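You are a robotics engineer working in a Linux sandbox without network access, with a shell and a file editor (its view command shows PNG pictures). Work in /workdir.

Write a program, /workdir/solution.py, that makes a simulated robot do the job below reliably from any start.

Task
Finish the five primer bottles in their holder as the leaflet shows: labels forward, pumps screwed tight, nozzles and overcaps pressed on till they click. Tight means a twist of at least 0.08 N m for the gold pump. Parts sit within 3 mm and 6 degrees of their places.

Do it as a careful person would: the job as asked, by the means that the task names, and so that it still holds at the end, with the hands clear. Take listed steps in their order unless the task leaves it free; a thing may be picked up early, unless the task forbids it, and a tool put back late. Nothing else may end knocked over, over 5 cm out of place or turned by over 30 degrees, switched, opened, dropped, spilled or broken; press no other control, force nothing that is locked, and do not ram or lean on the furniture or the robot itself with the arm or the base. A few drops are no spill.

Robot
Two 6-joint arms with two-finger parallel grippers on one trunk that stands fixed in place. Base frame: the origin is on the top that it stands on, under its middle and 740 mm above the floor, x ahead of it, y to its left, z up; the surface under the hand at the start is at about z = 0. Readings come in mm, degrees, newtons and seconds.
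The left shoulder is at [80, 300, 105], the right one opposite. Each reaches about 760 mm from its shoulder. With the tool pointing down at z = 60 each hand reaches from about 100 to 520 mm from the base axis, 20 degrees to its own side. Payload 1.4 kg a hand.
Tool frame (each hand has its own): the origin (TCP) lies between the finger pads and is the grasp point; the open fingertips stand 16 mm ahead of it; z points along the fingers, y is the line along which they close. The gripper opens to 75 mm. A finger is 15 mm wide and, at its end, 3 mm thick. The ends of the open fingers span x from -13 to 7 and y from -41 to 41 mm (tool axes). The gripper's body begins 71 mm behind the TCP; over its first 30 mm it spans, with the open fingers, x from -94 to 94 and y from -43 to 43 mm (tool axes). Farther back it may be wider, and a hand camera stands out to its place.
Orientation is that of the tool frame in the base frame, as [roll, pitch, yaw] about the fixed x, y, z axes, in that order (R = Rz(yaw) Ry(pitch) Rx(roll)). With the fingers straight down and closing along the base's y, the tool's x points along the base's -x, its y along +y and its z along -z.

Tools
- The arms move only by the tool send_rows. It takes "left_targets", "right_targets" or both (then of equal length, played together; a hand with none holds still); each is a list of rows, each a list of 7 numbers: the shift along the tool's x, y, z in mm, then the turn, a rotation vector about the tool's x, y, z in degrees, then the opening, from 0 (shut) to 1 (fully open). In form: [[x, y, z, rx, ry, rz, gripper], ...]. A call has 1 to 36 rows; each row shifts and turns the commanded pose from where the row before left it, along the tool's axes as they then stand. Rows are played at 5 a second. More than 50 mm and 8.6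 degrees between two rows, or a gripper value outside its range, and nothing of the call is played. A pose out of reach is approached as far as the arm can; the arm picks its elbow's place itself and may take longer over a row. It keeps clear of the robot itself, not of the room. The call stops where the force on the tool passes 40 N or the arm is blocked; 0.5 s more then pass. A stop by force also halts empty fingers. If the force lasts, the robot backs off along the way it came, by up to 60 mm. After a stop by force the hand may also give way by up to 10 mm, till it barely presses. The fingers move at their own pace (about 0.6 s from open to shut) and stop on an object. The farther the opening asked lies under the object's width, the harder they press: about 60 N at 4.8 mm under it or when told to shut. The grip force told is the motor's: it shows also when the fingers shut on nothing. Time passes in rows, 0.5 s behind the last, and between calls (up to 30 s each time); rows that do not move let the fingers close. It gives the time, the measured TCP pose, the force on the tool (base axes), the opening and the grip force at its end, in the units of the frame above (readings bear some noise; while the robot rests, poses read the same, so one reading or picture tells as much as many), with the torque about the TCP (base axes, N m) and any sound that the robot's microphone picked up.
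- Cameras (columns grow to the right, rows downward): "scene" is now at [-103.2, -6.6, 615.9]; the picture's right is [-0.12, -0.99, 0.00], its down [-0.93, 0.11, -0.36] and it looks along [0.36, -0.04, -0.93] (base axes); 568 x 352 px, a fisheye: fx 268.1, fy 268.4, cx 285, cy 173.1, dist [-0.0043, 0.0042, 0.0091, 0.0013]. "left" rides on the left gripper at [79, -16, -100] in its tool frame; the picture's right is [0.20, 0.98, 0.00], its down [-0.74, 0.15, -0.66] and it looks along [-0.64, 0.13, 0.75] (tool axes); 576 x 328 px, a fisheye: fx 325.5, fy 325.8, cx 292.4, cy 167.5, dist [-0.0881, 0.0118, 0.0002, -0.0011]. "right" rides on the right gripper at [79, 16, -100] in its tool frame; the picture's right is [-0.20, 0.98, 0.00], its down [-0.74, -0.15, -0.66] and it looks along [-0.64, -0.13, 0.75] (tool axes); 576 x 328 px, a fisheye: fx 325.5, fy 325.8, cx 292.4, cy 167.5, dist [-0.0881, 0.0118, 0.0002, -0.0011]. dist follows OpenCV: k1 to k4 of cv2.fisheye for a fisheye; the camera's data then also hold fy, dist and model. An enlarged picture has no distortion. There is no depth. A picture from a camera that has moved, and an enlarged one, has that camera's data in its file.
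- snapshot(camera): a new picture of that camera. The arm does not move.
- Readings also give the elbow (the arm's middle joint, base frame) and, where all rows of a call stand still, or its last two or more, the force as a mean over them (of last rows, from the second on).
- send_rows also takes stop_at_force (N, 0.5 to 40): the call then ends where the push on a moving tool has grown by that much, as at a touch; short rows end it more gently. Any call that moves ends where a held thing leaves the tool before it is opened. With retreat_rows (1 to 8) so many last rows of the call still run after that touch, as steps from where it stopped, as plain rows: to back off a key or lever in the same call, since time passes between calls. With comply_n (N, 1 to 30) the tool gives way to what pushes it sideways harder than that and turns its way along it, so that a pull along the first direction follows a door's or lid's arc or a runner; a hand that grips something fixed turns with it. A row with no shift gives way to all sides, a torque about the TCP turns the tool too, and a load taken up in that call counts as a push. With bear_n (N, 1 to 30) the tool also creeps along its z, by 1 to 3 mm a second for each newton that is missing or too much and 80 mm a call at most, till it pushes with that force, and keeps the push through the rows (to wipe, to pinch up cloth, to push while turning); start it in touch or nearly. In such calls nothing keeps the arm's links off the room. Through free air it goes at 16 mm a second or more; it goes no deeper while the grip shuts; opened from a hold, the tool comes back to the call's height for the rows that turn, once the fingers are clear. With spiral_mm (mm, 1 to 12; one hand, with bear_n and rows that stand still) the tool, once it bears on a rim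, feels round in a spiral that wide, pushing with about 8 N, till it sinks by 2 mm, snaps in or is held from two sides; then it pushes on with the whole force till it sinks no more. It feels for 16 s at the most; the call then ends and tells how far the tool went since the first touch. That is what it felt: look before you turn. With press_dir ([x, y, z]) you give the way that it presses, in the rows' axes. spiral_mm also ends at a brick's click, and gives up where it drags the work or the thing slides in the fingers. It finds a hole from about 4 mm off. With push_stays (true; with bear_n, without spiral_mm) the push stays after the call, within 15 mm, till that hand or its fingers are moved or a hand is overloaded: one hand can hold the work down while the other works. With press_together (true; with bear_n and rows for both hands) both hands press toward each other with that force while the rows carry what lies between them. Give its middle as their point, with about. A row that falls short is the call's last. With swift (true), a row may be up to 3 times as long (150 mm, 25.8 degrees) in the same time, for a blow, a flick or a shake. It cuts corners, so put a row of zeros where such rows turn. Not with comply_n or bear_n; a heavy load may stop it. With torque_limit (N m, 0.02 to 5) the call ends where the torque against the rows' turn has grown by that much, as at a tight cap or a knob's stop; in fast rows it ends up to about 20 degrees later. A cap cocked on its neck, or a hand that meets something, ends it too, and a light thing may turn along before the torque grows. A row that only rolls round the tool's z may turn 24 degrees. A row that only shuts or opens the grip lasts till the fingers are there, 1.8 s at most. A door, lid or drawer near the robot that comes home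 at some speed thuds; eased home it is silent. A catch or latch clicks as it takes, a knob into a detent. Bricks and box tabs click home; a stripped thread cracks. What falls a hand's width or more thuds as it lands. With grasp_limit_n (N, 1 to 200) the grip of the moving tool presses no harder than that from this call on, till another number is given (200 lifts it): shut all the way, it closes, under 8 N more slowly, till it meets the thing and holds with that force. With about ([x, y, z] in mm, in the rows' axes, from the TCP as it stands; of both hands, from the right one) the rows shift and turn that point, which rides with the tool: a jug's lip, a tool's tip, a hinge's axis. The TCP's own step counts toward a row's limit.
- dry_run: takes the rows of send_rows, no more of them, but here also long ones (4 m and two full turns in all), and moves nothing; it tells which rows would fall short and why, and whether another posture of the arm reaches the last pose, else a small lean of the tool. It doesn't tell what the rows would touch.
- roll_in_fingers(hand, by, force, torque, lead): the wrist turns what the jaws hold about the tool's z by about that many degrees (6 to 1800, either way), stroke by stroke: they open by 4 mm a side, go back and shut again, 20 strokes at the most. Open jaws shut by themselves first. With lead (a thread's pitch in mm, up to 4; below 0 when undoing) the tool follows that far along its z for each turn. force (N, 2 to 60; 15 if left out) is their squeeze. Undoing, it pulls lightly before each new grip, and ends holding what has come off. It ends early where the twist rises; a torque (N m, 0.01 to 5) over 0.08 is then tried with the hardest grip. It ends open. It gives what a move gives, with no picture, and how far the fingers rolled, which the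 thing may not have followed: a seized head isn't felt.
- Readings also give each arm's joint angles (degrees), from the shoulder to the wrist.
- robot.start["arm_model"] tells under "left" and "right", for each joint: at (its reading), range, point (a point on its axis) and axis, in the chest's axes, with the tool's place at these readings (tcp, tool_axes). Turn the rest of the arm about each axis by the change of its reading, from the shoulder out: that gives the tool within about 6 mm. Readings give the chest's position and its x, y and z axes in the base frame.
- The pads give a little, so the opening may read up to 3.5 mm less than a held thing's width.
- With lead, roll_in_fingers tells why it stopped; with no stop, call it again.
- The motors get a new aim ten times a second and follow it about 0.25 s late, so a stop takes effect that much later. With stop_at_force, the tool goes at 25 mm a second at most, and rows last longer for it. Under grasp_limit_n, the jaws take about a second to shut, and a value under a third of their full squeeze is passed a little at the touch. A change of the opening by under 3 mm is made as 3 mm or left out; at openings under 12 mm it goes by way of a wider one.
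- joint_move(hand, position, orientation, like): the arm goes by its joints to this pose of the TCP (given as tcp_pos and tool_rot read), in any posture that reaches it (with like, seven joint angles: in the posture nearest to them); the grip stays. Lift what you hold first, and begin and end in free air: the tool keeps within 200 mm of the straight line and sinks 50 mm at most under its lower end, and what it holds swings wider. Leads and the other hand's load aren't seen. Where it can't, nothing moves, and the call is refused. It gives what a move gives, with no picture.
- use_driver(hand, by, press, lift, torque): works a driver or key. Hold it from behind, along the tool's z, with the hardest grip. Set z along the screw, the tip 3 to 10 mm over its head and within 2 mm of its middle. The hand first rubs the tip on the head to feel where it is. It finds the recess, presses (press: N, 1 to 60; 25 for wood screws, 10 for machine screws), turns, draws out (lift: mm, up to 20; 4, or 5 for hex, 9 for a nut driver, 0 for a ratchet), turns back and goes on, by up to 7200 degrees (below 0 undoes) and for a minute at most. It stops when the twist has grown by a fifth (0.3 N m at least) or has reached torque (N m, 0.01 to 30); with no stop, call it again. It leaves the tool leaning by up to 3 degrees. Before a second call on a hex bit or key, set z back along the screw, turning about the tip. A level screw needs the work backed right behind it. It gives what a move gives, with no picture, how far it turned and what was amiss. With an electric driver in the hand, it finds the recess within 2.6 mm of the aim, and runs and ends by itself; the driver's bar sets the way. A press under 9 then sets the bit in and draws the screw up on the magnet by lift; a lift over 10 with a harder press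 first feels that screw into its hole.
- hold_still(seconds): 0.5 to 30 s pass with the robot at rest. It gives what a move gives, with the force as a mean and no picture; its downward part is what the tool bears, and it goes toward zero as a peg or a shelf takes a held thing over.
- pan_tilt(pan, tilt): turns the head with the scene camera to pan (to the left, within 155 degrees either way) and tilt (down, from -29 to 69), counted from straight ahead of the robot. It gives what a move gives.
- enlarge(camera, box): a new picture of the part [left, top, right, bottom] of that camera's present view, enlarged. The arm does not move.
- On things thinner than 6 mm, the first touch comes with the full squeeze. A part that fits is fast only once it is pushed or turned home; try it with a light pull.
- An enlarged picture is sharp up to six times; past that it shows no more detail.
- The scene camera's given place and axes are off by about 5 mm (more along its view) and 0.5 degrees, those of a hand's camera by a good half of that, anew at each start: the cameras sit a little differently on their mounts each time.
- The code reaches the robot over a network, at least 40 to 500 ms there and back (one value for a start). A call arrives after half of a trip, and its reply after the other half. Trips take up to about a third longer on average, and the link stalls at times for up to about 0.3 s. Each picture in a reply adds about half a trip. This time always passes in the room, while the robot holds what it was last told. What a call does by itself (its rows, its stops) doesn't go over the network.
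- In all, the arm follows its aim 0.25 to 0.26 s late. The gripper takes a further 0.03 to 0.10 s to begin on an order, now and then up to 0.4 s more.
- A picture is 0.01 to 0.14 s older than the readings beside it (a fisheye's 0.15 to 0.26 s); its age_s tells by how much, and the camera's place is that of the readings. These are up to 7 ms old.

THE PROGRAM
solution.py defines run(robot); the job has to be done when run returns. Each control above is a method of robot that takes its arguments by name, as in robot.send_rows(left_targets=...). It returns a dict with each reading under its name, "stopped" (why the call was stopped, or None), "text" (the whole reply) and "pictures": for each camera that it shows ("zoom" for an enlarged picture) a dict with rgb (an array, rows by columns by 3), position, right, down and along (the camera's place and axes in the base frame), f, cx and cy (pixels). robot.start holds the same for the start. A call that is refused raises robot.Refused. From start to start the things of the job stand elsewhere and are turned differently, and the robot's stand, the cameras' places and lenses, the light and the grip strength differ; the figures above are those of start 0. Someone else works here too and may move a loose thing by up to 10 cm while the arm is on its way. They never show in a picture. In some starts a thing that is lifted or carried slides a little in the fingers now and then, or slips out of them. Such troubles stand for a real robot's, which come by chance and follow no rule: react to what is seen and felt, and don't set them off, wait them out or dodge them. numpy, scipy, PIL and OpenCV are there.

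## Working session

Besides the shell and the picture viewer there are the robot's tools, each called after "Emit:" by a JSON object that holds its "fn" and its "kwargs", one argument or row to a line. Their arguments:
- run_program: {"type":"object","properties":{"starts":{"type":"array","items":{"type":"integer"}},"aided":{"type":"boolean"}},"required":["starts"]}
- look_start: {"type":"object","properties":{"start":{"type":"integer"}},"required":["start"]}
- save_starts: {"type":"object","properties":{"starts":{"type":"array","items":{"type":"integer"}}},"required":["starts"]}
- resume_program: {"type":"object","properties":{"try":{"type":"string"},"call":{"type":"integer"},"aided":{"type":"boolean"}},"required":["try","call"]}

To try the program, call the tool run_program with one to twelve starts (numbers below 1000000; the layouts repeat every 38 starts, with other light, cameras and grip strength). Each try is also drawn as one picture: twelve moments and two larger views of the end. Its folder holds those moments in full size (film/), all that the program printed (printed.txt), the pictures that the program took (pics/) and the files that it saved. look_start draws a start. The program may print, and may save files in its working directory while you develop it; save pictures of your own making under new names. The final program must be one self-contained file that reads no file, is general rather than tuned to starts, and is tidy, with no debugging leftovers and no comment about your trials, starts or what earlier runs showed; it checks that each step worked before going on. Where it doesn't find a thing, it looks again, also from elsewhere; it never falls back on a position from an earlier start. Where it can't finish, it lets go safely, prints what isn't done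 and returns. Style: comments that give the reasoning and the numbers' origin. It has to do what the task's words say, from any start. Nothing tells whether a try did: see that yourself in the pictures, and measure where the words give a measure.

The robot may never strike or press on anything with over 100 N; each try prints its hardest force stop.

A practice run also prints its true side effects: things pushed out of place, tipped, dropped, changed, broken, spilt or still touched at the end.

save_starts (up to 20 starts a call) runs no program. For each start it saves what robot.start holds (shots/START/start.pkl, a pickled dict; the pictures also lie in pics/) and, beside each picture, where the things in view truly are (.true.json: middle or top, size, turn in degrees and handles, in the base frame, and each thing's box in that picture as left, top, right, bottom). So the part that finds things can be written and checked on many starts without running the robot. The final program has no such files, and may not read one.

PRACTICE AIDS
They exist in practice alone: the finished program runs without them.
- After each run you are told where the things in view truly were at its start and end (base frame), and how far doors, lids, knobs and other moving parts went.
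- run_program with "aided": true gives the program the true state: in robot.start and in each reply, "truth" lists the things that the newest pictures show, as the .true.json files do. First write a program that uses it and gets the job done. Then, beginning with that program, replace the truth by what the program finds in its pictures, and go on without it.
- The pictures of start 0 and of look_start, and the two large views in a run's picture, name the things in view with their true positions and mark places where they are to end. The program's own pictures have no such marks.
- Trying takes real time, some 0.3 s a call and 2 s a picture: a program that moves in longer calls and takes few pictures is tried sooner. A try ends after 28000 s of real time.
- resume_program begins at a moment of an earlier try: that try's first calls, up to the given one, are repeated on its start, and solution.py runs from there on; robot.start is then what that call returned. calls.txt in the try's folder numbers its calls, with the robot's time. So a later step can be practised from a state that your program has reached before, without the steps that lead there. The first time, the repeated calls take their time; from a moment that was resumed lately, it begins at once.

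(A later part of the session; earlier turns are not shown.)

```bash
cd /workdir; ls; ls dev dev/src; wc -l dev/src/*.py dev/exp_cal.py solution.py
```

```text
dev
pics
runs
shots
solution.py
start0
dev:
__pycache__
build.py
bundle.py
cal0.pkl
cal0.py
cal1.py
cal2.py
cal3.py
cal4.py
cal5.py
core.py
dbg.py
exp_cal.py
exp_measure.py
groups.pkl
harness.py
lib0.py
mont.py
o.txt
o1.txt
o2.txt
old.py
replay.py
src
t1.py
t10.py
t11.py
t12.py
t13.py
t14.py
t15.py
t16.py
t2.py
t20.py
t21.py
t22.py
t23.py
t24.py
t25.py
t3.py
t4.py
t5.py
t6.py
t7.py
t8.py
t9.py

dev/src:
p0_head.py
p1_geometry.py
p2_vision.py
p3_kinematics.py
p4_robot.py
p5_motion.py
p6_calibration.py
p7_survey.py
p8_grasps.py
p9_handling.py
   17 dev/src/p0_head.py
  209 dev/src/p1_geometry.py
  289 dev/src/p2_vision.py
  129 dev/src/p3_kinematics.py
  175 dev/src/p4_robot.py
  152 dev/src/p5_motion.py
  169 dev/src/p6_calibration.py
  255 dev/src/p7_survey.py
   94 dev/src/p8_grasps.py
   73 dev/src/p9_handling.py
   84 dev/exp_cal.py
   37 solution.py
 1683 total
```

```bash
cd /workdir; cat solution.py; cat dev/exp_cal.py
```

```text
import sys; sys.path.insert(0,'/workdir/dev')
from exp_cal import *
def run(robot):
    robot=Logged(robot); st=int(os.getcwd().split('start')[-1]); robot.views=[]
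    try:
        g=resume(robot,f'/workdir/runs/015_start{st}/rig2.pkl'); tr=Tracer(g,robot)
        g.B=B=[[p for p in g.parts if p.kind==k][0] for k in COLOURS]
        for i,b in enumerate(B): b.pose=g.H.pose@shift(0,120-60*i,POCKET_FLOOR)
        g.things=[g.H,g.K]+B+[Thing('robot',np.eye(4),p) for p in TRUNK]+[Thing('other',g.H.pose,p) for p in FITTINGS]
        g.turn_head(0,58); g.things.append(find_leaflet([g.look(None,ring(420,0,400,g.H.pose[1,3]+60))],g.H))
        survey(g,g.H,dict(pump=5,nozzle=5,overcap=5),6); g.parts=[t for t in g.things if t.kind in KINDS]
        pumps=[p for p in g.parts if p.kind=='pump']; free=list(B); g.pairs=[]
        for n in range(3):
            plans=[(pl[0],pl[1],pl[2],a,p,b) for a in g.arms for p in pumps for b in free for pl in direct_plans(a,p,b.pose@shift(z=16),[b])[:1]]
            sc,yaw,lean,a,p,b=max(plans,key=lambda x:x[0]); pumps.remove(p); free.remove(b); g.pairs.append((p,b))
            log('==',b.kind,a.name,round(yaw),lean,sc); take_turn(a); pick(a,p,yaw,lean); put_pump(g,a,p,b); seat(g,a,p,b)
        ck(g,robot,'3 pumps in')
        p,b=g.pairs[0]; z=p.point(62)[2]; a,y0,span=yaw_run(g,p,b,z-2); log('screw',a.name,y0,span); span=min(span,160); take_turn(a)
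        c=np.r_[b.pose[:2,3],z]; at=lambda y,dz=0:hand_pose(c+(0,0,dz),y,0*np.asarray(y))@shift(z=-8)
        a.opening=45; travel(a,reachable(a,raised(at(y0),45)),15); v=look_at(a,b.point(65),70); bp=measure(v,b,g.besides(b),3,(2,2,1,.3,.3,1)); c+=apply(bp,(0,0,70))-b.point(70)
        glide(a,at(y0),stride=6); settle(a,at(y0),.7); total=0
        def swing(ya,yb,dz,**o):
            q=a.inverse(at(np.linspace(ya,yb,int(abs(ya-yb)/7.5)+2)[1:],dz)); aims=[forward(a.side,x-a.bias(x)) for x in q]
            return g.play({a:aims+aims[-1:]*o.pop('rest',0)},**o)
        for j in range(8):
            set_opening(a,0,grasp_limit_n=10); log(' grip',a.width,g.readings[a.name+'_finger_force']); y=y0
            while y>y0-span+1:
                yb=max(y-40,y0-span); r=swing(y,yb,-2,torque_limit=.15); total+=y-yb; y=yb
                log('   ',total,'dpos',a.pose[:3,3]-at(y)[:3,3],'dyaw %.1f'%motion_between(at(y),a.pose,c)[5],felt(a,r),a.width,brief(r))
                if r['stopped']: break
            stopped=r['stopped']; set_opening(a,36); find_aim(a)
            swing(heading(-a.pose[:3,0])%360+360*round((y-heading(-a.pose[:3,0])%360)/360),y0,0,rest=1); d=seat(g,a,p,b)
            if d is not None: p.pose=b.pose@d; c[2]=min(c[2],p.point(62)[2])
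            settle(a,at(y0),.8)
            if stopped: break
        ck(g,robot,'screwed')
    finally: robot.save(views=robot.views)
"""Common start of experiments: calibrate, and take the parts from the stored truth."""
from core import *
from harness import *
import os,warnings; warnings.simplefilter('ignore')
np.set_printoptions(precision=1,suppress=True,linewidth=200)
LOG=None
def log(*a):
    global LOG
    if LOG is None: LOG=open('log.txt','w')
    print(*a,file=LOG,flush=True)
def truth_parts(st):
    parts=[]
    for t in truth_of(st):
        k=t['name'].split(); k=k[0] if k[-1]=='bottle' else k[-1]; c=np.array(t['centre'],float)
        if k=='pump': parts.append(Thing(k,shift(*c)@turn('z',t['yaw']+90)@turn('y',90)@shift(z=-43)))
        else: parts.append(Thing(k,shift(c[0],c[1],0)@turn('z',t['yaw']+90)))
    return parts
def setup(robot):
    st=int(os.getcwd().split('start')[-1]); g=Rig(robot); record_views(g,robot)
    g.play({a:a.aims_along([PARKED],1) for a in g.arms})
    sq=np.array([(1,1,0),(1,-1,0),(-1,1,0),(-1,-1,0)])
    g.turn_head(0,58); v=g.look(None,np.array([300,50,0])+sq*(100,480,0))
    H=find_holder([v]); H.pose=Fit([v],H,[],[10,10,.01,.01,.01,3],reach=8).pose
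    K=Thing('rack',H.pose@shift(60,-240))
    g.things=[H,K,*[Thing('robot',np.eye(4),p) for p in TRUNK]]+[Thing('other',H.pose,p) for p in FITTINGS]
    cal=Calibration(g,[H,K]); robot.tag='cal'
    for pan in (30,0,-30):
        g.turn_head(pan,58); cal.sight(None,g.look(None,np.vstack([H.corners(),K.corners()])))
    g.things.append(find_leaflet([v],H))
    for a in g.arms:
        cal.run(a,9); travel(a,PARKED)
    g.cal,g.H,g.K=cal,H,K
    robot.tag='survey'; survey(g,H,KINDS,8); g.parts=[t for t in g.things if t.kind in KINDS]
    log('sightings',[(type(s).__name__[0],s.arm and s.arm.name[0]) for s in cal.sightings])
    log('rack',twist_of(inv(H.pose)@K.pose),'holder',twist_of(H.pose))
    for a in g.arms: log(a.name,a.errors[OFFSET],a.errors[MOUNT],a.errors[FOOT])
    log('checkpoint at call',robot.n)
    checkpoint(g,g,'rig.pkl')
    return g
from dbg import overlay
class Tracer:
    def __init__(s,g,robot): s.g,s.robot,s.ims=g,robot,[]; HOOK[:]=[s]
    def __call__(s,what,*a):
        n=s.robot.n
        if what in('measure','hold'):
            view,thing,fit,others=a; d=motion_between(thing.pose,fit.pose,fit.pivot)
            if what=='hold': arm=[x for x in s.g.arms if x.held is thing][0]; d=np.kron(np.eye(2),arm.pose[:3,:3].T)@d
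            log(f'  [{n}] {what} {thing.kind} score {fit.score:.2f} seen {fit.seen:.2f} moved',d)
            s.show(view,[thing.at(fit.pose)],others,f'{n} {what} {fit.score:.2f}')
        elif what=='gripped': log(f'  [{n}] gripped width',a[0].width,'force',s.g.readings[a[0].name+'_finger_force'])
        elif what=='match': pass
        else: log(f'  [{n}]',what,*a)
    def show(s,view,things,others=(),text=''):
        os.makedirs('dbg',exist_ok=True); cv2.imwrite(f'dbg/{s.robot.n:04d}_{len(s.ims)%10}.jpg',overlay(view,things,others,text=text)); s.ims.append(1)
def resume(robot,path):
    g=pickle.load(open(path,'rb')); g.robot=robot; g.readings=robot.start; record_views(g,robot); return g
def brief(r):
    keep=[l for l in r['text'].split('\n') if not any(k in l for k in('_tcp_pos','tool_rot','joint angles','elbow','chest','head pan','joints allow','clock','_ft_force','wrist_torque','gripper_width','finger_force','mean force'))]
    return f"stopped={r['stopped']} "+' | '.join(keep)
def felt(a,r): return np.array(r[a.name+'_ft_force']),np.array(r[a.name+'_wrist_torque'])*100
def ck(g,robot,what=''):
    log('checkpoint',robot.n,what); checkpoint(g,g,f'ck{robot.n}.pkl')
def seat(g,a,p,b,label='seat'):
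    v=look_at(a,b.point(65),70); bp=measure(v,b,g.besides(b),3,(2,2,1,.3,.3,1)); pp=measure(v,p,g.besides(p),4,(2,2,4,3,3,.1),pivot=p.point(HANDLING[p.kind].height))
    if bp is not None and pp is not None: d=inv(bp)@pp; h=HANDLING[p.kind].height; log('  '+label,apply(d,(0,0,h))-(0,0,h),'tilt',d[:2,2]*57.3); return d
def put_pump(g,a,p,b):
    goal=b.pose@shift(z=16); poses,scores=rate_placings(a,p,a.hold,goal,[p,b]); k=scores.argmax(); spin=turn('z',10*k)
    travel(a,reachable(a,raised(poses[k],60+15)),15); glide(a,raised(poses[k],60+8))
    v=look_at(a,b.point(105),95); measure_hold(a,v,(1,.3,1.5,.7,3,1))
    bp=measure(v,b,g.besides(b),4,(2,2,1,.3,.3,1))
    if bp is not None: goal=shift(*apply(bp,(0,0,75))-b.point(75))@goal
    T=goal@spin@inv(a.hold); settle(a,raised(T,60+6),1.,point=a.hold[:3,3])
    r=glide(a,raised(T,25),stride=6,steady=True,stop_at_force=8); settle(a,raised(T,25),1.,point=apply(a.hold,(0,0,45)))
    r=glide(a,raised(T,-5),stride=4,steady=True,stop_at_force=8); log('  in',twist_of(inv(goal@spin)@p.pose),felt(a,r),brief(r))
    let_go(a,25); p.pose=b.pose@shift(z=16)
def yaw_run(g,p,b,z):
    best=None; yaws=np.arange(0,360,5)
    for a in g.arms:
        ok=rate(a,hand_pose(np.r_[b.pose[:2,3],z],yaws,0*yaws)@shift(z=-8),36,6,[p,b])>0
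        for k in range(72):
            n=0
            while n<71 and ok[(k-n)%72]: n+=1
            if best is None or n>best[0]: best=(n,a,yaws[k])
    return best[1],best[2],5*(best[0]-1)
```

```bash
cd /workdir/dev/src; cat p0_head.py p1_geometry.py p2_vision.py
```

```text
"""Finish five primer bottles in their holder: bottles, pumps, nozzles, overcaps.

Lengths are in mm, angles in degrees, forces in N. Poses are 4 x 4 matrices in the base frame.
"""
import itertools

import cv2
import numpy as np
from scipy.optimize import least_squares
from scipy.spatial import ConvexHull
from scipy.spatial.transform import Rotation



def trace(*what):  # DEV
    if HOOK: HOOK[0](*what)  # DEV
HOOK = []  # DEV

# ======================================================================================
# Rigid motions
# ======================================================================================

inv = np.linalg.inv
norm = np.linalg.norm
UP = np.array([0.0, 0.0, 1.0])


def shift(x=0.0, y=0.0, z=0.0):
    T = np.eye(4)
    T[:3, 3] = x, y, z
    return T


def turn(axis, degrees):
    """Rotation about 'x', 'y' or 'z'; an array of angles gives a stack of poses."""
    a = np.radians(degrees)
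    i, j = {"x": (1, 2), "y": (2, 0), "z": (0, 1)}[axis]
    T = np.tile(np.eye(4), np.shape(a) + (1, 1))
    T[..., i, i] = T[..., j, j] = np.cos(a)
    T[..., j, i] = np.sin(a)
    T[..., i, j] = -np.sin(a)
    return T


def apply(T, points):
    return np.asarray(points, float) @ np.swapaxes(T[..., :3, :3], -1, -2) + (
        T[:3, 3] if T.ndim == 2 else T[..., None, :3, 3])


def step(twist):
    """The pose given by a shift and a rotation vector."""
    T = shift(*twist[:3])
    T[:3, :3] = Rotation.from_rotvec(twist[3:], degrees=True).as_matrix()
    return T


def twist_of(T):
    return np.r_[T[:3, 3], Rotation.from_matrix(T[:3, :3]).as_rotvec(degrees=True)]


def moved(T, twist, pivot):
    """T turned about the point pivot and then shifted, both along the base's axes."""
    return shift(*pivot) @ step(twist) @ shift(*-np.asarray(pivot)) @ T


def motion_between(A, B, pivot):
    """The twist with which moved(A, twist, pivot) is B."""
    return twist_of(shift(*-np.asarray(pivot)) @ B @ inv(A) @ shift(*pivot))


def unit(v):
    return v / norm(v, axis=-1, keepdims=True)


def heading(v):
    return np.degrees(np.arctan2(v[1], v[0]))


def angle_between(a, b):
    return np.degrees(np.arccos(np.clip(unit(a) @ unit(b), -1, 1)))


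def around(point, radius):
    return point + radius * np.vstack([np.eye(3), -np.eye(3)])


def aligned(T, direction, pivot):
    """T turned the shortest way about pivot till its z axis has that direction."""
    axis = np.cross(T[:3, 2], direction)
    axis *= angle_between(T[:3, 2], direction) / max(norm(axis), 1e-9)
    return moved(T, np.r_[0, 0, 0, axis], pivot)


# ======================================================================================
# Shapes: every thing is a few convex pieces, used both to find it and to keep clear of it
# ======================================================================================

class Piece:
    """A convex solid, or (solid=False) a flat mark on one, of one colour."""

    def __init__(self, corners, colour, solid=True, round_=False, traced=True):
        self.corners = np.array(corners, float)
        self.colour, self.solid, self.round, self.traced = colour, solid, round_, traced
        low, high = self.corners.min(0), self.corners.max(0)
        self.middle, self.half = (low + high) / 2, (high - low) / 2
        self.radius = norm(self.corners - self.middle, axis=1).max()
        if solid:
            coarse = self.corners[::2] if round_ else self.corners
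            self.planes = np.unique(ConvexHull(coarse).equations.round(5), axis=0)

    def distance(self, points):
        """Signed distance of points from the piece."""
        d = abs(points - self.middle)
        if self.round:
            d = np.stack([np.hypot(d[..., 0], d[..., 1]) - self.half[0], d[..., 2] - self.half[2]], -1)
        elif len(self.planes) <= 12:
            return (points @ self.planes[:, :3].T + self.planes[:, 3]).max(-1)
        else:
            d = d - self.half
        return norm(np.maximum(d, 0), axis=-1) + np.minimum(d.max(-1), 0)

    def entry(self, eye, rays):
        """How far along each ray from eye the piece begins; infinite where it is missed."""
        result = np.full(len(rays), np.inf)
        to_middle = self.middle - eye
        near = (rays @ to_middle) ** 2 > to_middle @ to_middle - self.radius ** 2
        if near.any():
            slope = rays[near] @ self.planes[:, :3].T + 1e-12
            t = -(self.planes[:, :3] @ eye + self.planes[:, 3]) / slope
            enter = np.where(slope < 0, t, -np.inf).max(1)
            leave = np.where(slope > 0, t, np.inf).min(1)
            result[near] = np.where((enter < leave) & (enter > 0), enter, np.inf)
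        return result


def ring(radius, z, x=0.0, y=0.0, n=40):
    a = np.arange(n) * 2 * np.pi / n
    return np.stack([x + radius * np.cos(a), y + radius * np.sin(a), np.full(n, z)], 1)


def lathe(profile, colour, x=0.0, y=0.0, **options):
    """A solid of revolution through the (radius, z) points of profile."""
    return Piece(np.vstack([ring(r, z, x, y) for r, z in profile]), colour, round_=True, **options)


def disc(radius, z, colour, x=0.0, y=0.0):
    return Piece(ring(radius, z, x, y), colour, solid=False)


def box(xs, ys, zs, colour, **options):
    flat = min(len(xs), len(ys), len(zs)) == 1
    return Piece(list(itertools.product(xs, ys, zs)), colour, solid=not flat, **options)


def rounded_square(half, corner, z):
    arc = ring(corner, z, n=16)
    signs = np.repeat([(1, 1), (-1, 1), (-1, -1), (1, -1)], 5, axis=0)
    order = np.concatenate([np.arange(4 * k, 4 * k + 5) % 16 for k in range(4)])
    return arc[order] + np.c_[signs * (half - corner), np.zeros(20)]


# The sizes below were measured in enlarged pictures. A part's frame lies in the middle of
# its lower end, with z along its axis; a bottle has the same label toward +x and -x.
COLOURS = ("green", "yellow", "orange", "pink", "purple")  # the leaflet's order, left to right
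PITCH, HOLDER_TOP, POCKET_FLOOR = 60.0, 25.35, 6.0


def bottle_shape(colour):
    body = [rounded_square(*row) for row in ((16.4, 2.8, 0), (17, 3.3, 0.8), (17, 3.3, 59.2), (16.3, 2.8, 60.3))]
    return [Piece(np.vstack(body + [ring(8, 62, n=20)]), colour),
            lathe([(8, 62), (8.7, 66), (8.7, 72.5), (7.7, 75.8)], colour),
            disc(6.7, 75.8, "dark")] + [box((x,), (-13.1, 13.1), (27.7, 50.1), "light") for x in (-17, 17)]


SHAPES = {colour: bottle_shape(colour) for colour in COLOURS}
SHAPES["pump"] = [
    lathe([(12, 52.3), (12.5, 52.8), (12.5, 68.8), (12.1, 69.2)], "gold"),  # collar
    lathe([(10.2, 69.2), (10.2, 75.3), (9.6, 75.9)], "gold"),               # the step that takes the overcap
    lathe([(2.5, 75.9), (2.5, 85.4), (1.9, 86)], "white"),                  # stem
    lathe([(1.8, 34.2), (4.6, 41.4), (4.6, 52.3)], "white"),                # pump body
    lathe([(1.8, 0), (1.8, 34.2)], "white")]                                # dip tube
SHAPES["nozzle"] = [lathe([(7.95, 0), (7.95, 13), (6.9, 14)], "white")]
SHAPES["overcap"] = [lathe([(12.7, 0), (12.7, 29.3), (12.1, 30)], "dark")]
SHAPES["holder"] = [box((-31.8, 31.8), (-151.85, 151.85), (0, HOLDER_TOP), "slate"),
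                    box((-12, 12), (-176, 176), (0, 7), "slate", traced=False)] + [
    box((-17.55, 17.55), (y - 17.55, y + 17.55), (HOLDER_TOP - 1.27,), "dark") for y in PITCH * np.arange(-2, 3)]
SHAPES["rack"] = [box((-120.1, 120.1), (-20, 20), (0, 58.1), "white"),
                  box((-144, 144), (-12, 12), (0, 7), "white", traced=False)] + [
    disc(5.74, 58.1, "dark", x=x) for x in 48.0 * np.arange(-2, 3)]


class Thing:
    """Something in the room: its kind, its pose and the pieces that it is made of."""

    def __init__(self, kind, pose, pieces=None):
        self.kind, self.pose = kind, pose
        self.pieces = SHAPES[kind] if pieces is None else pieces
        corners = np.vstack([piece.corners for piece in self.pieces])
        self.local_middle = (corners.min(0) + corners.max(0)) / 2
        self.radius = norm(corners - self.local_middle, axis=1).max()

    @property
    def middle(self):
        return apply(self.pose, self.local_middle)

    @property
    def axis(self):
        return self.pose[:3, 2]

    def point(self, height):
        """The point of its axis at that height over its lower end."""
        return apply(self.pose, (0, 0, height))

    def corners(self):
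        return apply(self.pose, np.vstack([piece.corners for piece in self.pieces]))

    def distance(self, points):
        local = apply(inv(self.pose), points)
        return np.min([piece.distance(local) for piece in self.pieces if piece.solid], axis=0)

    def at(self, pose):
        """A copy of it in another pose."""
        other = object.__new__(Thing)
        other.__dict__.update(self.__dict__, pose=pose)
        return other


# ======================================================================================
# Vision: colours, and fitting a thing's outline to the edges in a picture
# ======================================================================================

# Colours are judged against the bench's wood, which cancels each camera's cast and gain.
# Each is a stretch in the plane (ln red/green, ln blue/green), counted from neutral grey,
# with its width and its range of ln(green / wood's green).
GREY_IN_WOOD = (-0.19, 0.30)
PALETTE = {
    "wood": ((0.15, -0.24), (0.26, -0.40), 0.035, (-0.75, 0.40)),
    "green": ((-0.25, -0.22), (-0.80, -0.45), 0.10, (-1.2, 0.8)),
    "yellow": ((0.09, -0.62), (0.19, -1.60), 0.045, (-0.9, 0.9)),
    "orange": ((0.42, -0.50), (0.85, -1.20), 0.06, (-1.4, 0.5)),
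    "pink": ((0.30, 0.05), (0.80, 0.35), 0.08, (-1.4, 0.6)),
    "purple": ((0.18, 0.35), (0.45, 0.95), 0.08, (-1.6, 0.4)),
    "gold": ((0.19, -0.58), (0.52, -1.25), 0.05, (-1.3, 0.9)),
    "white": ((0.00, 0.02), (0.06, -0.11), 0.04, (-0.30, 1.0)),
    "slate": ((-0.07, 0.12), (0.02, -0.04), 0.04, (-1.25, -0.20)),
    "black": ((-0.06, 0.12), (0.28, -0.42), 0.08, (-2.6, -1.00)),
}
GRID_LOW, GRID_STEP, GRID_SIZE = np.array([-1.0, -1.8, -2.4]), np.array([0.02, 0.03, 0.08]), (100, 100, 44)


def colour_tables():
    """For each colour, the chance that a pixel of given chroma and brightness has it."""
    a, b, v = (low + gap * np.arange(n) for low, gap, n in zip(GRID_LOW, GRID_STEP, GRID_SIZE))
    chroma = np.stack(np.meshgrid(a, b, indexing="ij"), -1)
    fit = {}
    for name, (start, end, width, (dimmest, brightest)) in PALETTE.items():
        along = np.subtract(end, start)
        share = np.clip((chroma - start) @ along / (along @ along), 0, 1)
        off = norm(chroma - start - share[..., None] * along, axis=-1) / width
        out = np.maximum(0, np.maximum(dimmest - v, v - brightest)) / 0.1
        fit[name] = (1 + (off[..., None] ** 2 + out ** 2) / 6) ** -4  # a bell with long tails
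    total = sum(fit.values()) + 0.004
    return {name: (value / total).astype(np.float32).ravel() for name, value in fit.items()}


COLOUR_TABLES = colour_tables()


def sample(image, points):
    """Bilinear samples of an image at an array of (column, row) points."""
    flat = points.reshape(-1, points.shape[-2], 2).astype(np.float32)
    values = cv2.remap(image, flat[..., 0], flat[..., 1], cv2.INTER_LINEAR, borderMode=cv2.BORDER_REPLICATE)
    return values.reshape(points.shape[:-1] + image.shape[2:])


def camera_pose(picture):
    T = shift(*picture["position"])
    axes = np.array([picture["right"], picture["down"], picture["along"]]).T
    T[:3, :3] = Rotation.from_matrix(axes).as_matrix()
    return T


def fisheye_pixels(lens, points):
    """Where points, given in the camera's axes, lie in its whole picture."""
    off = np.hypot(points[..., :1], points[..., 1:2]) + 1e-9
    angle = np.minimum(np.arctan2(off, points[..., 2:]), 1.5)
    bent = angle * (1 + sum(k * angle ** (2 * n + 2) for n, k in enumerate(lens["dist"])))
    return points[..., :2] / off * bent * (lens["f"], lens["fy"]) + (lens["cx"], lens["cy"])


def wood_colour(picture):
    """The bench's colour in a whole picture: the commonest hue among the brownish pixels."""
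    rgb = cv2.blur(picture["rgb"].astype(np.float32), (5, 5)).reshape(-1, 3) + 4
    chroma = np.log(rgb[:, ::2] / rgb[:, 1:2])
    brown = (chroma[:, 0] > 0.08) & (chroma[:, 1] < -0.15) & (rgb[:, 1] > 40)
    typical = brown & (norm(chroma - np.median(chroma[brown], 0), axis=1) < 0.08)
    return np.median(rgb[typical], 0) - 4


class View:
    """An enlarged picture (these have no distortion) and its camera's pose."""

    def __init__(self, picture, pose, wood, robot_parts=()):
        self.rgb = cv2.GaussianBlur(picture["rgb"].astype(np.float32), (0, 0), 0.6)
        self.size = np.array(self.rgb.shape[1::-1])
        self.f, self.centre = picture["f"], np.array([picture["cx"], picture["cy"]])
        self.pose, self.wood, self.robot_parts = pose, wood, list(robot_parts)
        self.maps = {}
        # The exposure changes from picture to picture, so take the wood's brightness from this one.
        log = np.log((self.rgb[::6, ::6].reshape(-1, 3) + 4) / (wood + 4))
        wooden = (norm(log[:, ::2] - log[:, 1:2], axis=1) < 0.09) & (log[:, 1] > -0.7)
        if wooden.mean() > 0.08:
            self.wood = (wood + 4) * np.exp(np.median(log[wooden, 1])) - 4

    @property
    def eye(self):
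        return self.pose[:3, 3]

    def depth(self, points):
        return (points - self.eye) @ self.pose[:3, 2]

    def project(self, points):
        local = (points - self.eye) @ self.pose[:3, :3]
        return self.f * local[..., :2] / np.maximum(local[..., 2:], 1.0) + self.centre

    def rays(self, pixels):
        flat = (np.asarray(pixels, float) - self.centre) / self.f
        return unit(np.concatenate([flat, np.ones_like(flat[..., :1])], -1) @ self.pose[:3, :3].T)

    def on_level(self, pixels, z):
        rays = self.rays(pixels)
        return self.eye + rays * (z - self.eye[2]) / np.minimum(rays[..., 2:], -1e-3)

    def scale(self, point):
        """Pixels per mm at that point."""
        return self.f / max(self.depth(point), 1.0)

    def shows(self, pixels, border=4):
        return ((pixels > border) & (pixels < self.size - 1 - border)).all(-1)

    def likeness(self, colour):
        """A map that rises by about 1 from outside to inside a piece of that colour."""
        if "index" not in self.maps:
            log = np.log((self.rgb + 4) / (self.wood + 4).astype(np.float32))
            coords = (log[..., 0] - log[..., 1] - GREY_IN_WOOD[0],
                      log[..., 2] - log[..., 1] - GREY_IN_WOOD[1], log[..., 1])
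            cells = [np.clip((c - low) / gap + 0.5, 0, n - 1).astype(np.int32)
                     for c, low, gap, n in zip(coords, GRID_LOW, GRID_STEP, GRID_SIZE)]
            self.maps["index"] = np.ravel_multi_index(cells, GRID_SIZE)
            self.maps["dark"] = -3.5 * log.mean(2)  # merely darker than what lies round it
            self.maps["light"] = -self.maps["dark"]
        if colour not in self.maps:
            self.maps[colour] = COLOUR_TABLES[colour][self.maps["index"]]
        return self.maps[colour]


def first_hits(eye, rays, things):
    """For each piece of things that some ray meets: the piece and the rays' distances to it."""
    for thing in things:
        to_middle = thing.middle - eye
        if ((rays @ to_middle) ** 2 > to_middle @ to_middle - thing.radius ** 2).any():
            local_eye, local_rays = apply(inv(thing.pose), eye), rays @ thing.pose[:3, :3]
            for piece in thing.pieces:
                if piece.solid:
                    yield thing, piece, piece.entry(local_eye, local_rays)


class Outline:
    """Points along the visible edges of a thing's pieces, with outward normals in the picture."""

    def __init__(self, view, thing, others, count=160, free=False):
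        hulls = []
        for piece in thing.pieces:
            if piece.traced and view.depth(apply(thing.pose, piece.corners)).min() > 15:
                pixels = view.project(apply(thing.pose, piece.corners))
                order = cv2.convexHull(pixels.astype(np.float32), returnPoints=False)[:, 0]
                order = np.r_[order, order[0]]
                hulls.append((piece, piece.corners[order], pixels[order]))
        length = sum(norm(np.diff(pixels, axis=0), axis=1).sum() for _, _, pixels in hulls)
        spacing = np.clip(length / count, 2.0, 12.0)
        points, normals, owners = [np.zeros((0, 3))], [np.zeros((0, 2))], []
        for piece, corners, pixels in hulls:
            sides = np.diff(pixels, axis=0) + 1e-9
            run = np.r_[0, np.cumsum(norm(sides, axis=1))]
            at = np.arange(min(spacing, run[-1]) / 2, run[-1], spacing)
            side = np.searchsorted(run, at) - 1
            share = ((at - run[side]) / (run[side + 1] - run[side]))[:, None]
            points.append(corners[side] * (1 - share) + corners[side + 1] * share)
            normals.append(unit(sides[side])[:, ::-1] * (1, -1))
            owners += [piece] * len(at)
        points, normals, owners = apply(thing.pose, np.vstack(points)), np.vstack(normals), np.array(owners)
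        keep = view.shows(view.project(points)) | free
        self.total = len(points)
        points, normals, owners = points[keep], normals[keep], owners[keep]

        # An edge is of no use where something stands before it, or has its colour behind it.
        colours = np.array([piece.colour for piece in owners], dtype="U8")
        slack = np.array([0.8 if piece.solid else 3.0 for piece in owners])
        nearest, alike = np.full(len(points), np.inf), np.zeros(len(points), bool)
        around = [thing] + [other for other in others if other is not thing] + view.robot_parts * (not free)
        for other, piece, reach in first_hits(view.eye, unit(points - view.eye), around):
            if other is thing:
                reach[owners == piece] = np.inf
            closer = reach < nearest
            nearest[closer] = reach[closer]
            alike[closer] = colours[closer] == piece.colour
        visible = nearest > norm(points - view.eye, axis=1) - slack
        keep = visible & ~alike
        self.points, self.normals, self.colours = points[keep], normals[keep], colours[keep]
        self.owners, self.pixels = owners[keep], view.project(points[keep])
        self.view = view
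        self.gap = max(2.0, 0.9 * view.scale(thing.middle))  # glossy rims mirror the bench; judge past them

    def likeness(self, pixels):
        """Each point's own colour map, read at pixels (one row of them for each point)."""
        values = np.zeros(pixels.shape[:-1], np.float32)
        for colour in set(self.colours):
            mine = self.colours == colour
            values[mine] = sample(self.view.likeness(colour), pixels[mine])
        return values

    def contrast(self, offsets, gap):
        """How much more the inside than the outside has the right colour, offsets away."""
        at = self.pixels[:, None] + offsets
        across = gap * self.normals[:, None]
        return np.clip(self.likeness(at - across) - self.likeness(at + across), -0.3, 1.0)

    def edges(self, reach):
        """The likeliest edge along each normal: its offset in pixels and its worth from 0 to 1."""
        offsets = np.arange(-reach - 1.5, reach + 1.6, 0.5)
        line = offsets[None, :, None] * self.normals[:, None]
        tangents = (self.normals[:, ::-1] * (1, -1))[:, None]
        profile = sum(sample(self.view.rgb, self.pixels[:, None] + line + k * tangents) for k in (-1.2, 0, 1.2))
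        slope = norm(profile[:, 4:] - profile[:, :-4], axis=2)
        relative = slope / (profile[:, 2:-2].mean(2) + 60)
        offsets = offsets[2:-2]
        contrast = np.maximum(self.contrast(line[:, 2:-2], self.gap), 0)
        peak = np.zeros(slope.shape, bool)
        peak[:, 1:-1] = (slope[:, 1:-1] >= slope[:, :-2]) & (slope[:, 1:-1] > slope[:, 2:])
        worth = peak * np.minimum(relative / 0.12, 1) * (0.12 + 0.88 * contrast)
        best = np.clip((worth * np.sqrt(relative) * np.exp(-(offsets / reach) ** 2)).argmax(1), 1, len(offsets) - 2)
        rows = np.arange(len(best))
        before, top, after = (slope[rows, best + k] for k in (-1, 0, 1))
        between = np.clip(0.5 * (before - after) / np.minimum(before - 2 * top + after, -1e-9), -0.5, 0.5)
        return offsets[best] + 0.5 * between, worth[rows, best]


def best_shift(view, thing, others, reach):
    """Slide the outline over the picture by up to reach pixels; gives (score, shift in pixels)."""
    outline = Outline(view, thing, others, count=90)
    if len(outline.pixels) < 12:
        return 0.0, np.zeros(2)
    best = np.zeros(2)
    while True:
        gap = max(reach / 7, 1.0)
        ticks = np.arange(-reach, reach + 0.01, gap)
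        offsets = best + np.stack(np.meshgrid(ticks, ticks), -1).reshape(-1, 2)
        scores = outline.contrast(offsets[None], max(gap * 0.8, outline.gap * 0.8)).sum(0)
        best = offsets[scores.argmax()]
        if gap <= 1.5:
            # A half hidden thing has to match better than a free one to score as much.
            return scores.max() / (0.7 * len(outline.pixels) + 0.3 * outline.total), best
        reach = gap * 1.5


class Fit:
    """A thing's pose as fitted to views, starting from a pose that is known to within spread.

    spread holds six standard deviations: shifts along and turns about axes (a 3 x 3 matrix
    of columns), through the point pivot. Afterwards score is the share of the visible
    outline that lies on edges, and seen the share of the whole outline that was visible.
    """

    def __init__(self, views, thing, others, spread, reach=6.0, axes=np.eye(3), pivot=None, start=None):
        pivot = thing.middle if pivot is None else pivot
        frame = np.kron(np.eye(2), axes)
        prior = frame @ np.diag(1 / np.square(spread)) @ frame.T
        self.pose, self.pivot = thing.pose if start is None else start, pivot
        self.score = self.seen = 0.0
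        self.information = np.zeros((6, 6))
        for pixels in np.r_[np.geomspace(max(reach, 2.0), 2.0, 4), 2.0]:
            current = thing.at(self.pose)
            found = [self._measure(view, current, [o for o in others if o is not thing], pixels) for view in views]
            found = [each for each in found if each]
            if not found:
                self.score = self.seen = 0.0
                return
            slopes, offsets, worth, noise, seen = (np.concatenate(column) for column in zip(*found))
            so_far, change = motion_between(thing.pose, self.pose, pivot), np.zeros(6)
            for width in (pixels, pixels / 2, pixels / 3):
                miss = offsets - slopes @ change
                weight = worth / noise ** 2 / (1 + (miss / width) ** 2) ** 2
                self.information = slopes.T @ (slopes * weight[:, None])
                change = np.linalg.solve(self.information + prior, slopes.T @ (weight * offsets) - prior @ so_far)
            self.pose = moved(self.pose, change, pivot)
            tolerance = 1.0 + noise.min() / 3
            self.score = np.mean(np.minimum(worth / 0.5, 1) * (abs(offsets - slopes @ change) < tolerance))
            self.seen = seen.max()
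        self.covariance = inv(self.information + prior)

    def _measure(self, view, thing, others, reach):
        outline = Outline(view, thing, others, count=220)
        count = len(outline.pixels)
        if count < 10:
            return None
        offsets, worth = outline.edges(reach)
        flat = (outline.pixels - view.centre) / view.f
        in_camera = np.c_[outline.normals, -(outline.normals * flat).sum(1)]
        along = in_camera @ view.pose[:3, :3].T * (view.f / view.depth(outline.points))[:, None]
        slopes = np.c_[along, np.radians(np.cross(outline.points - self.pivot, along))]
        # Neighbouring edge points err alike, so together they count as about 25 independent
        # ones, each good to 0.4 px or to the 0.1 mm that the shapes are known to.
        noise = np.hypot(0.4, 0.1 * view.scale(thing.middle)) * np.sqrt(max(count / 25, 1))
        return slopes, offsets, worth, np.full(count, noise), [count / outline.total]
```

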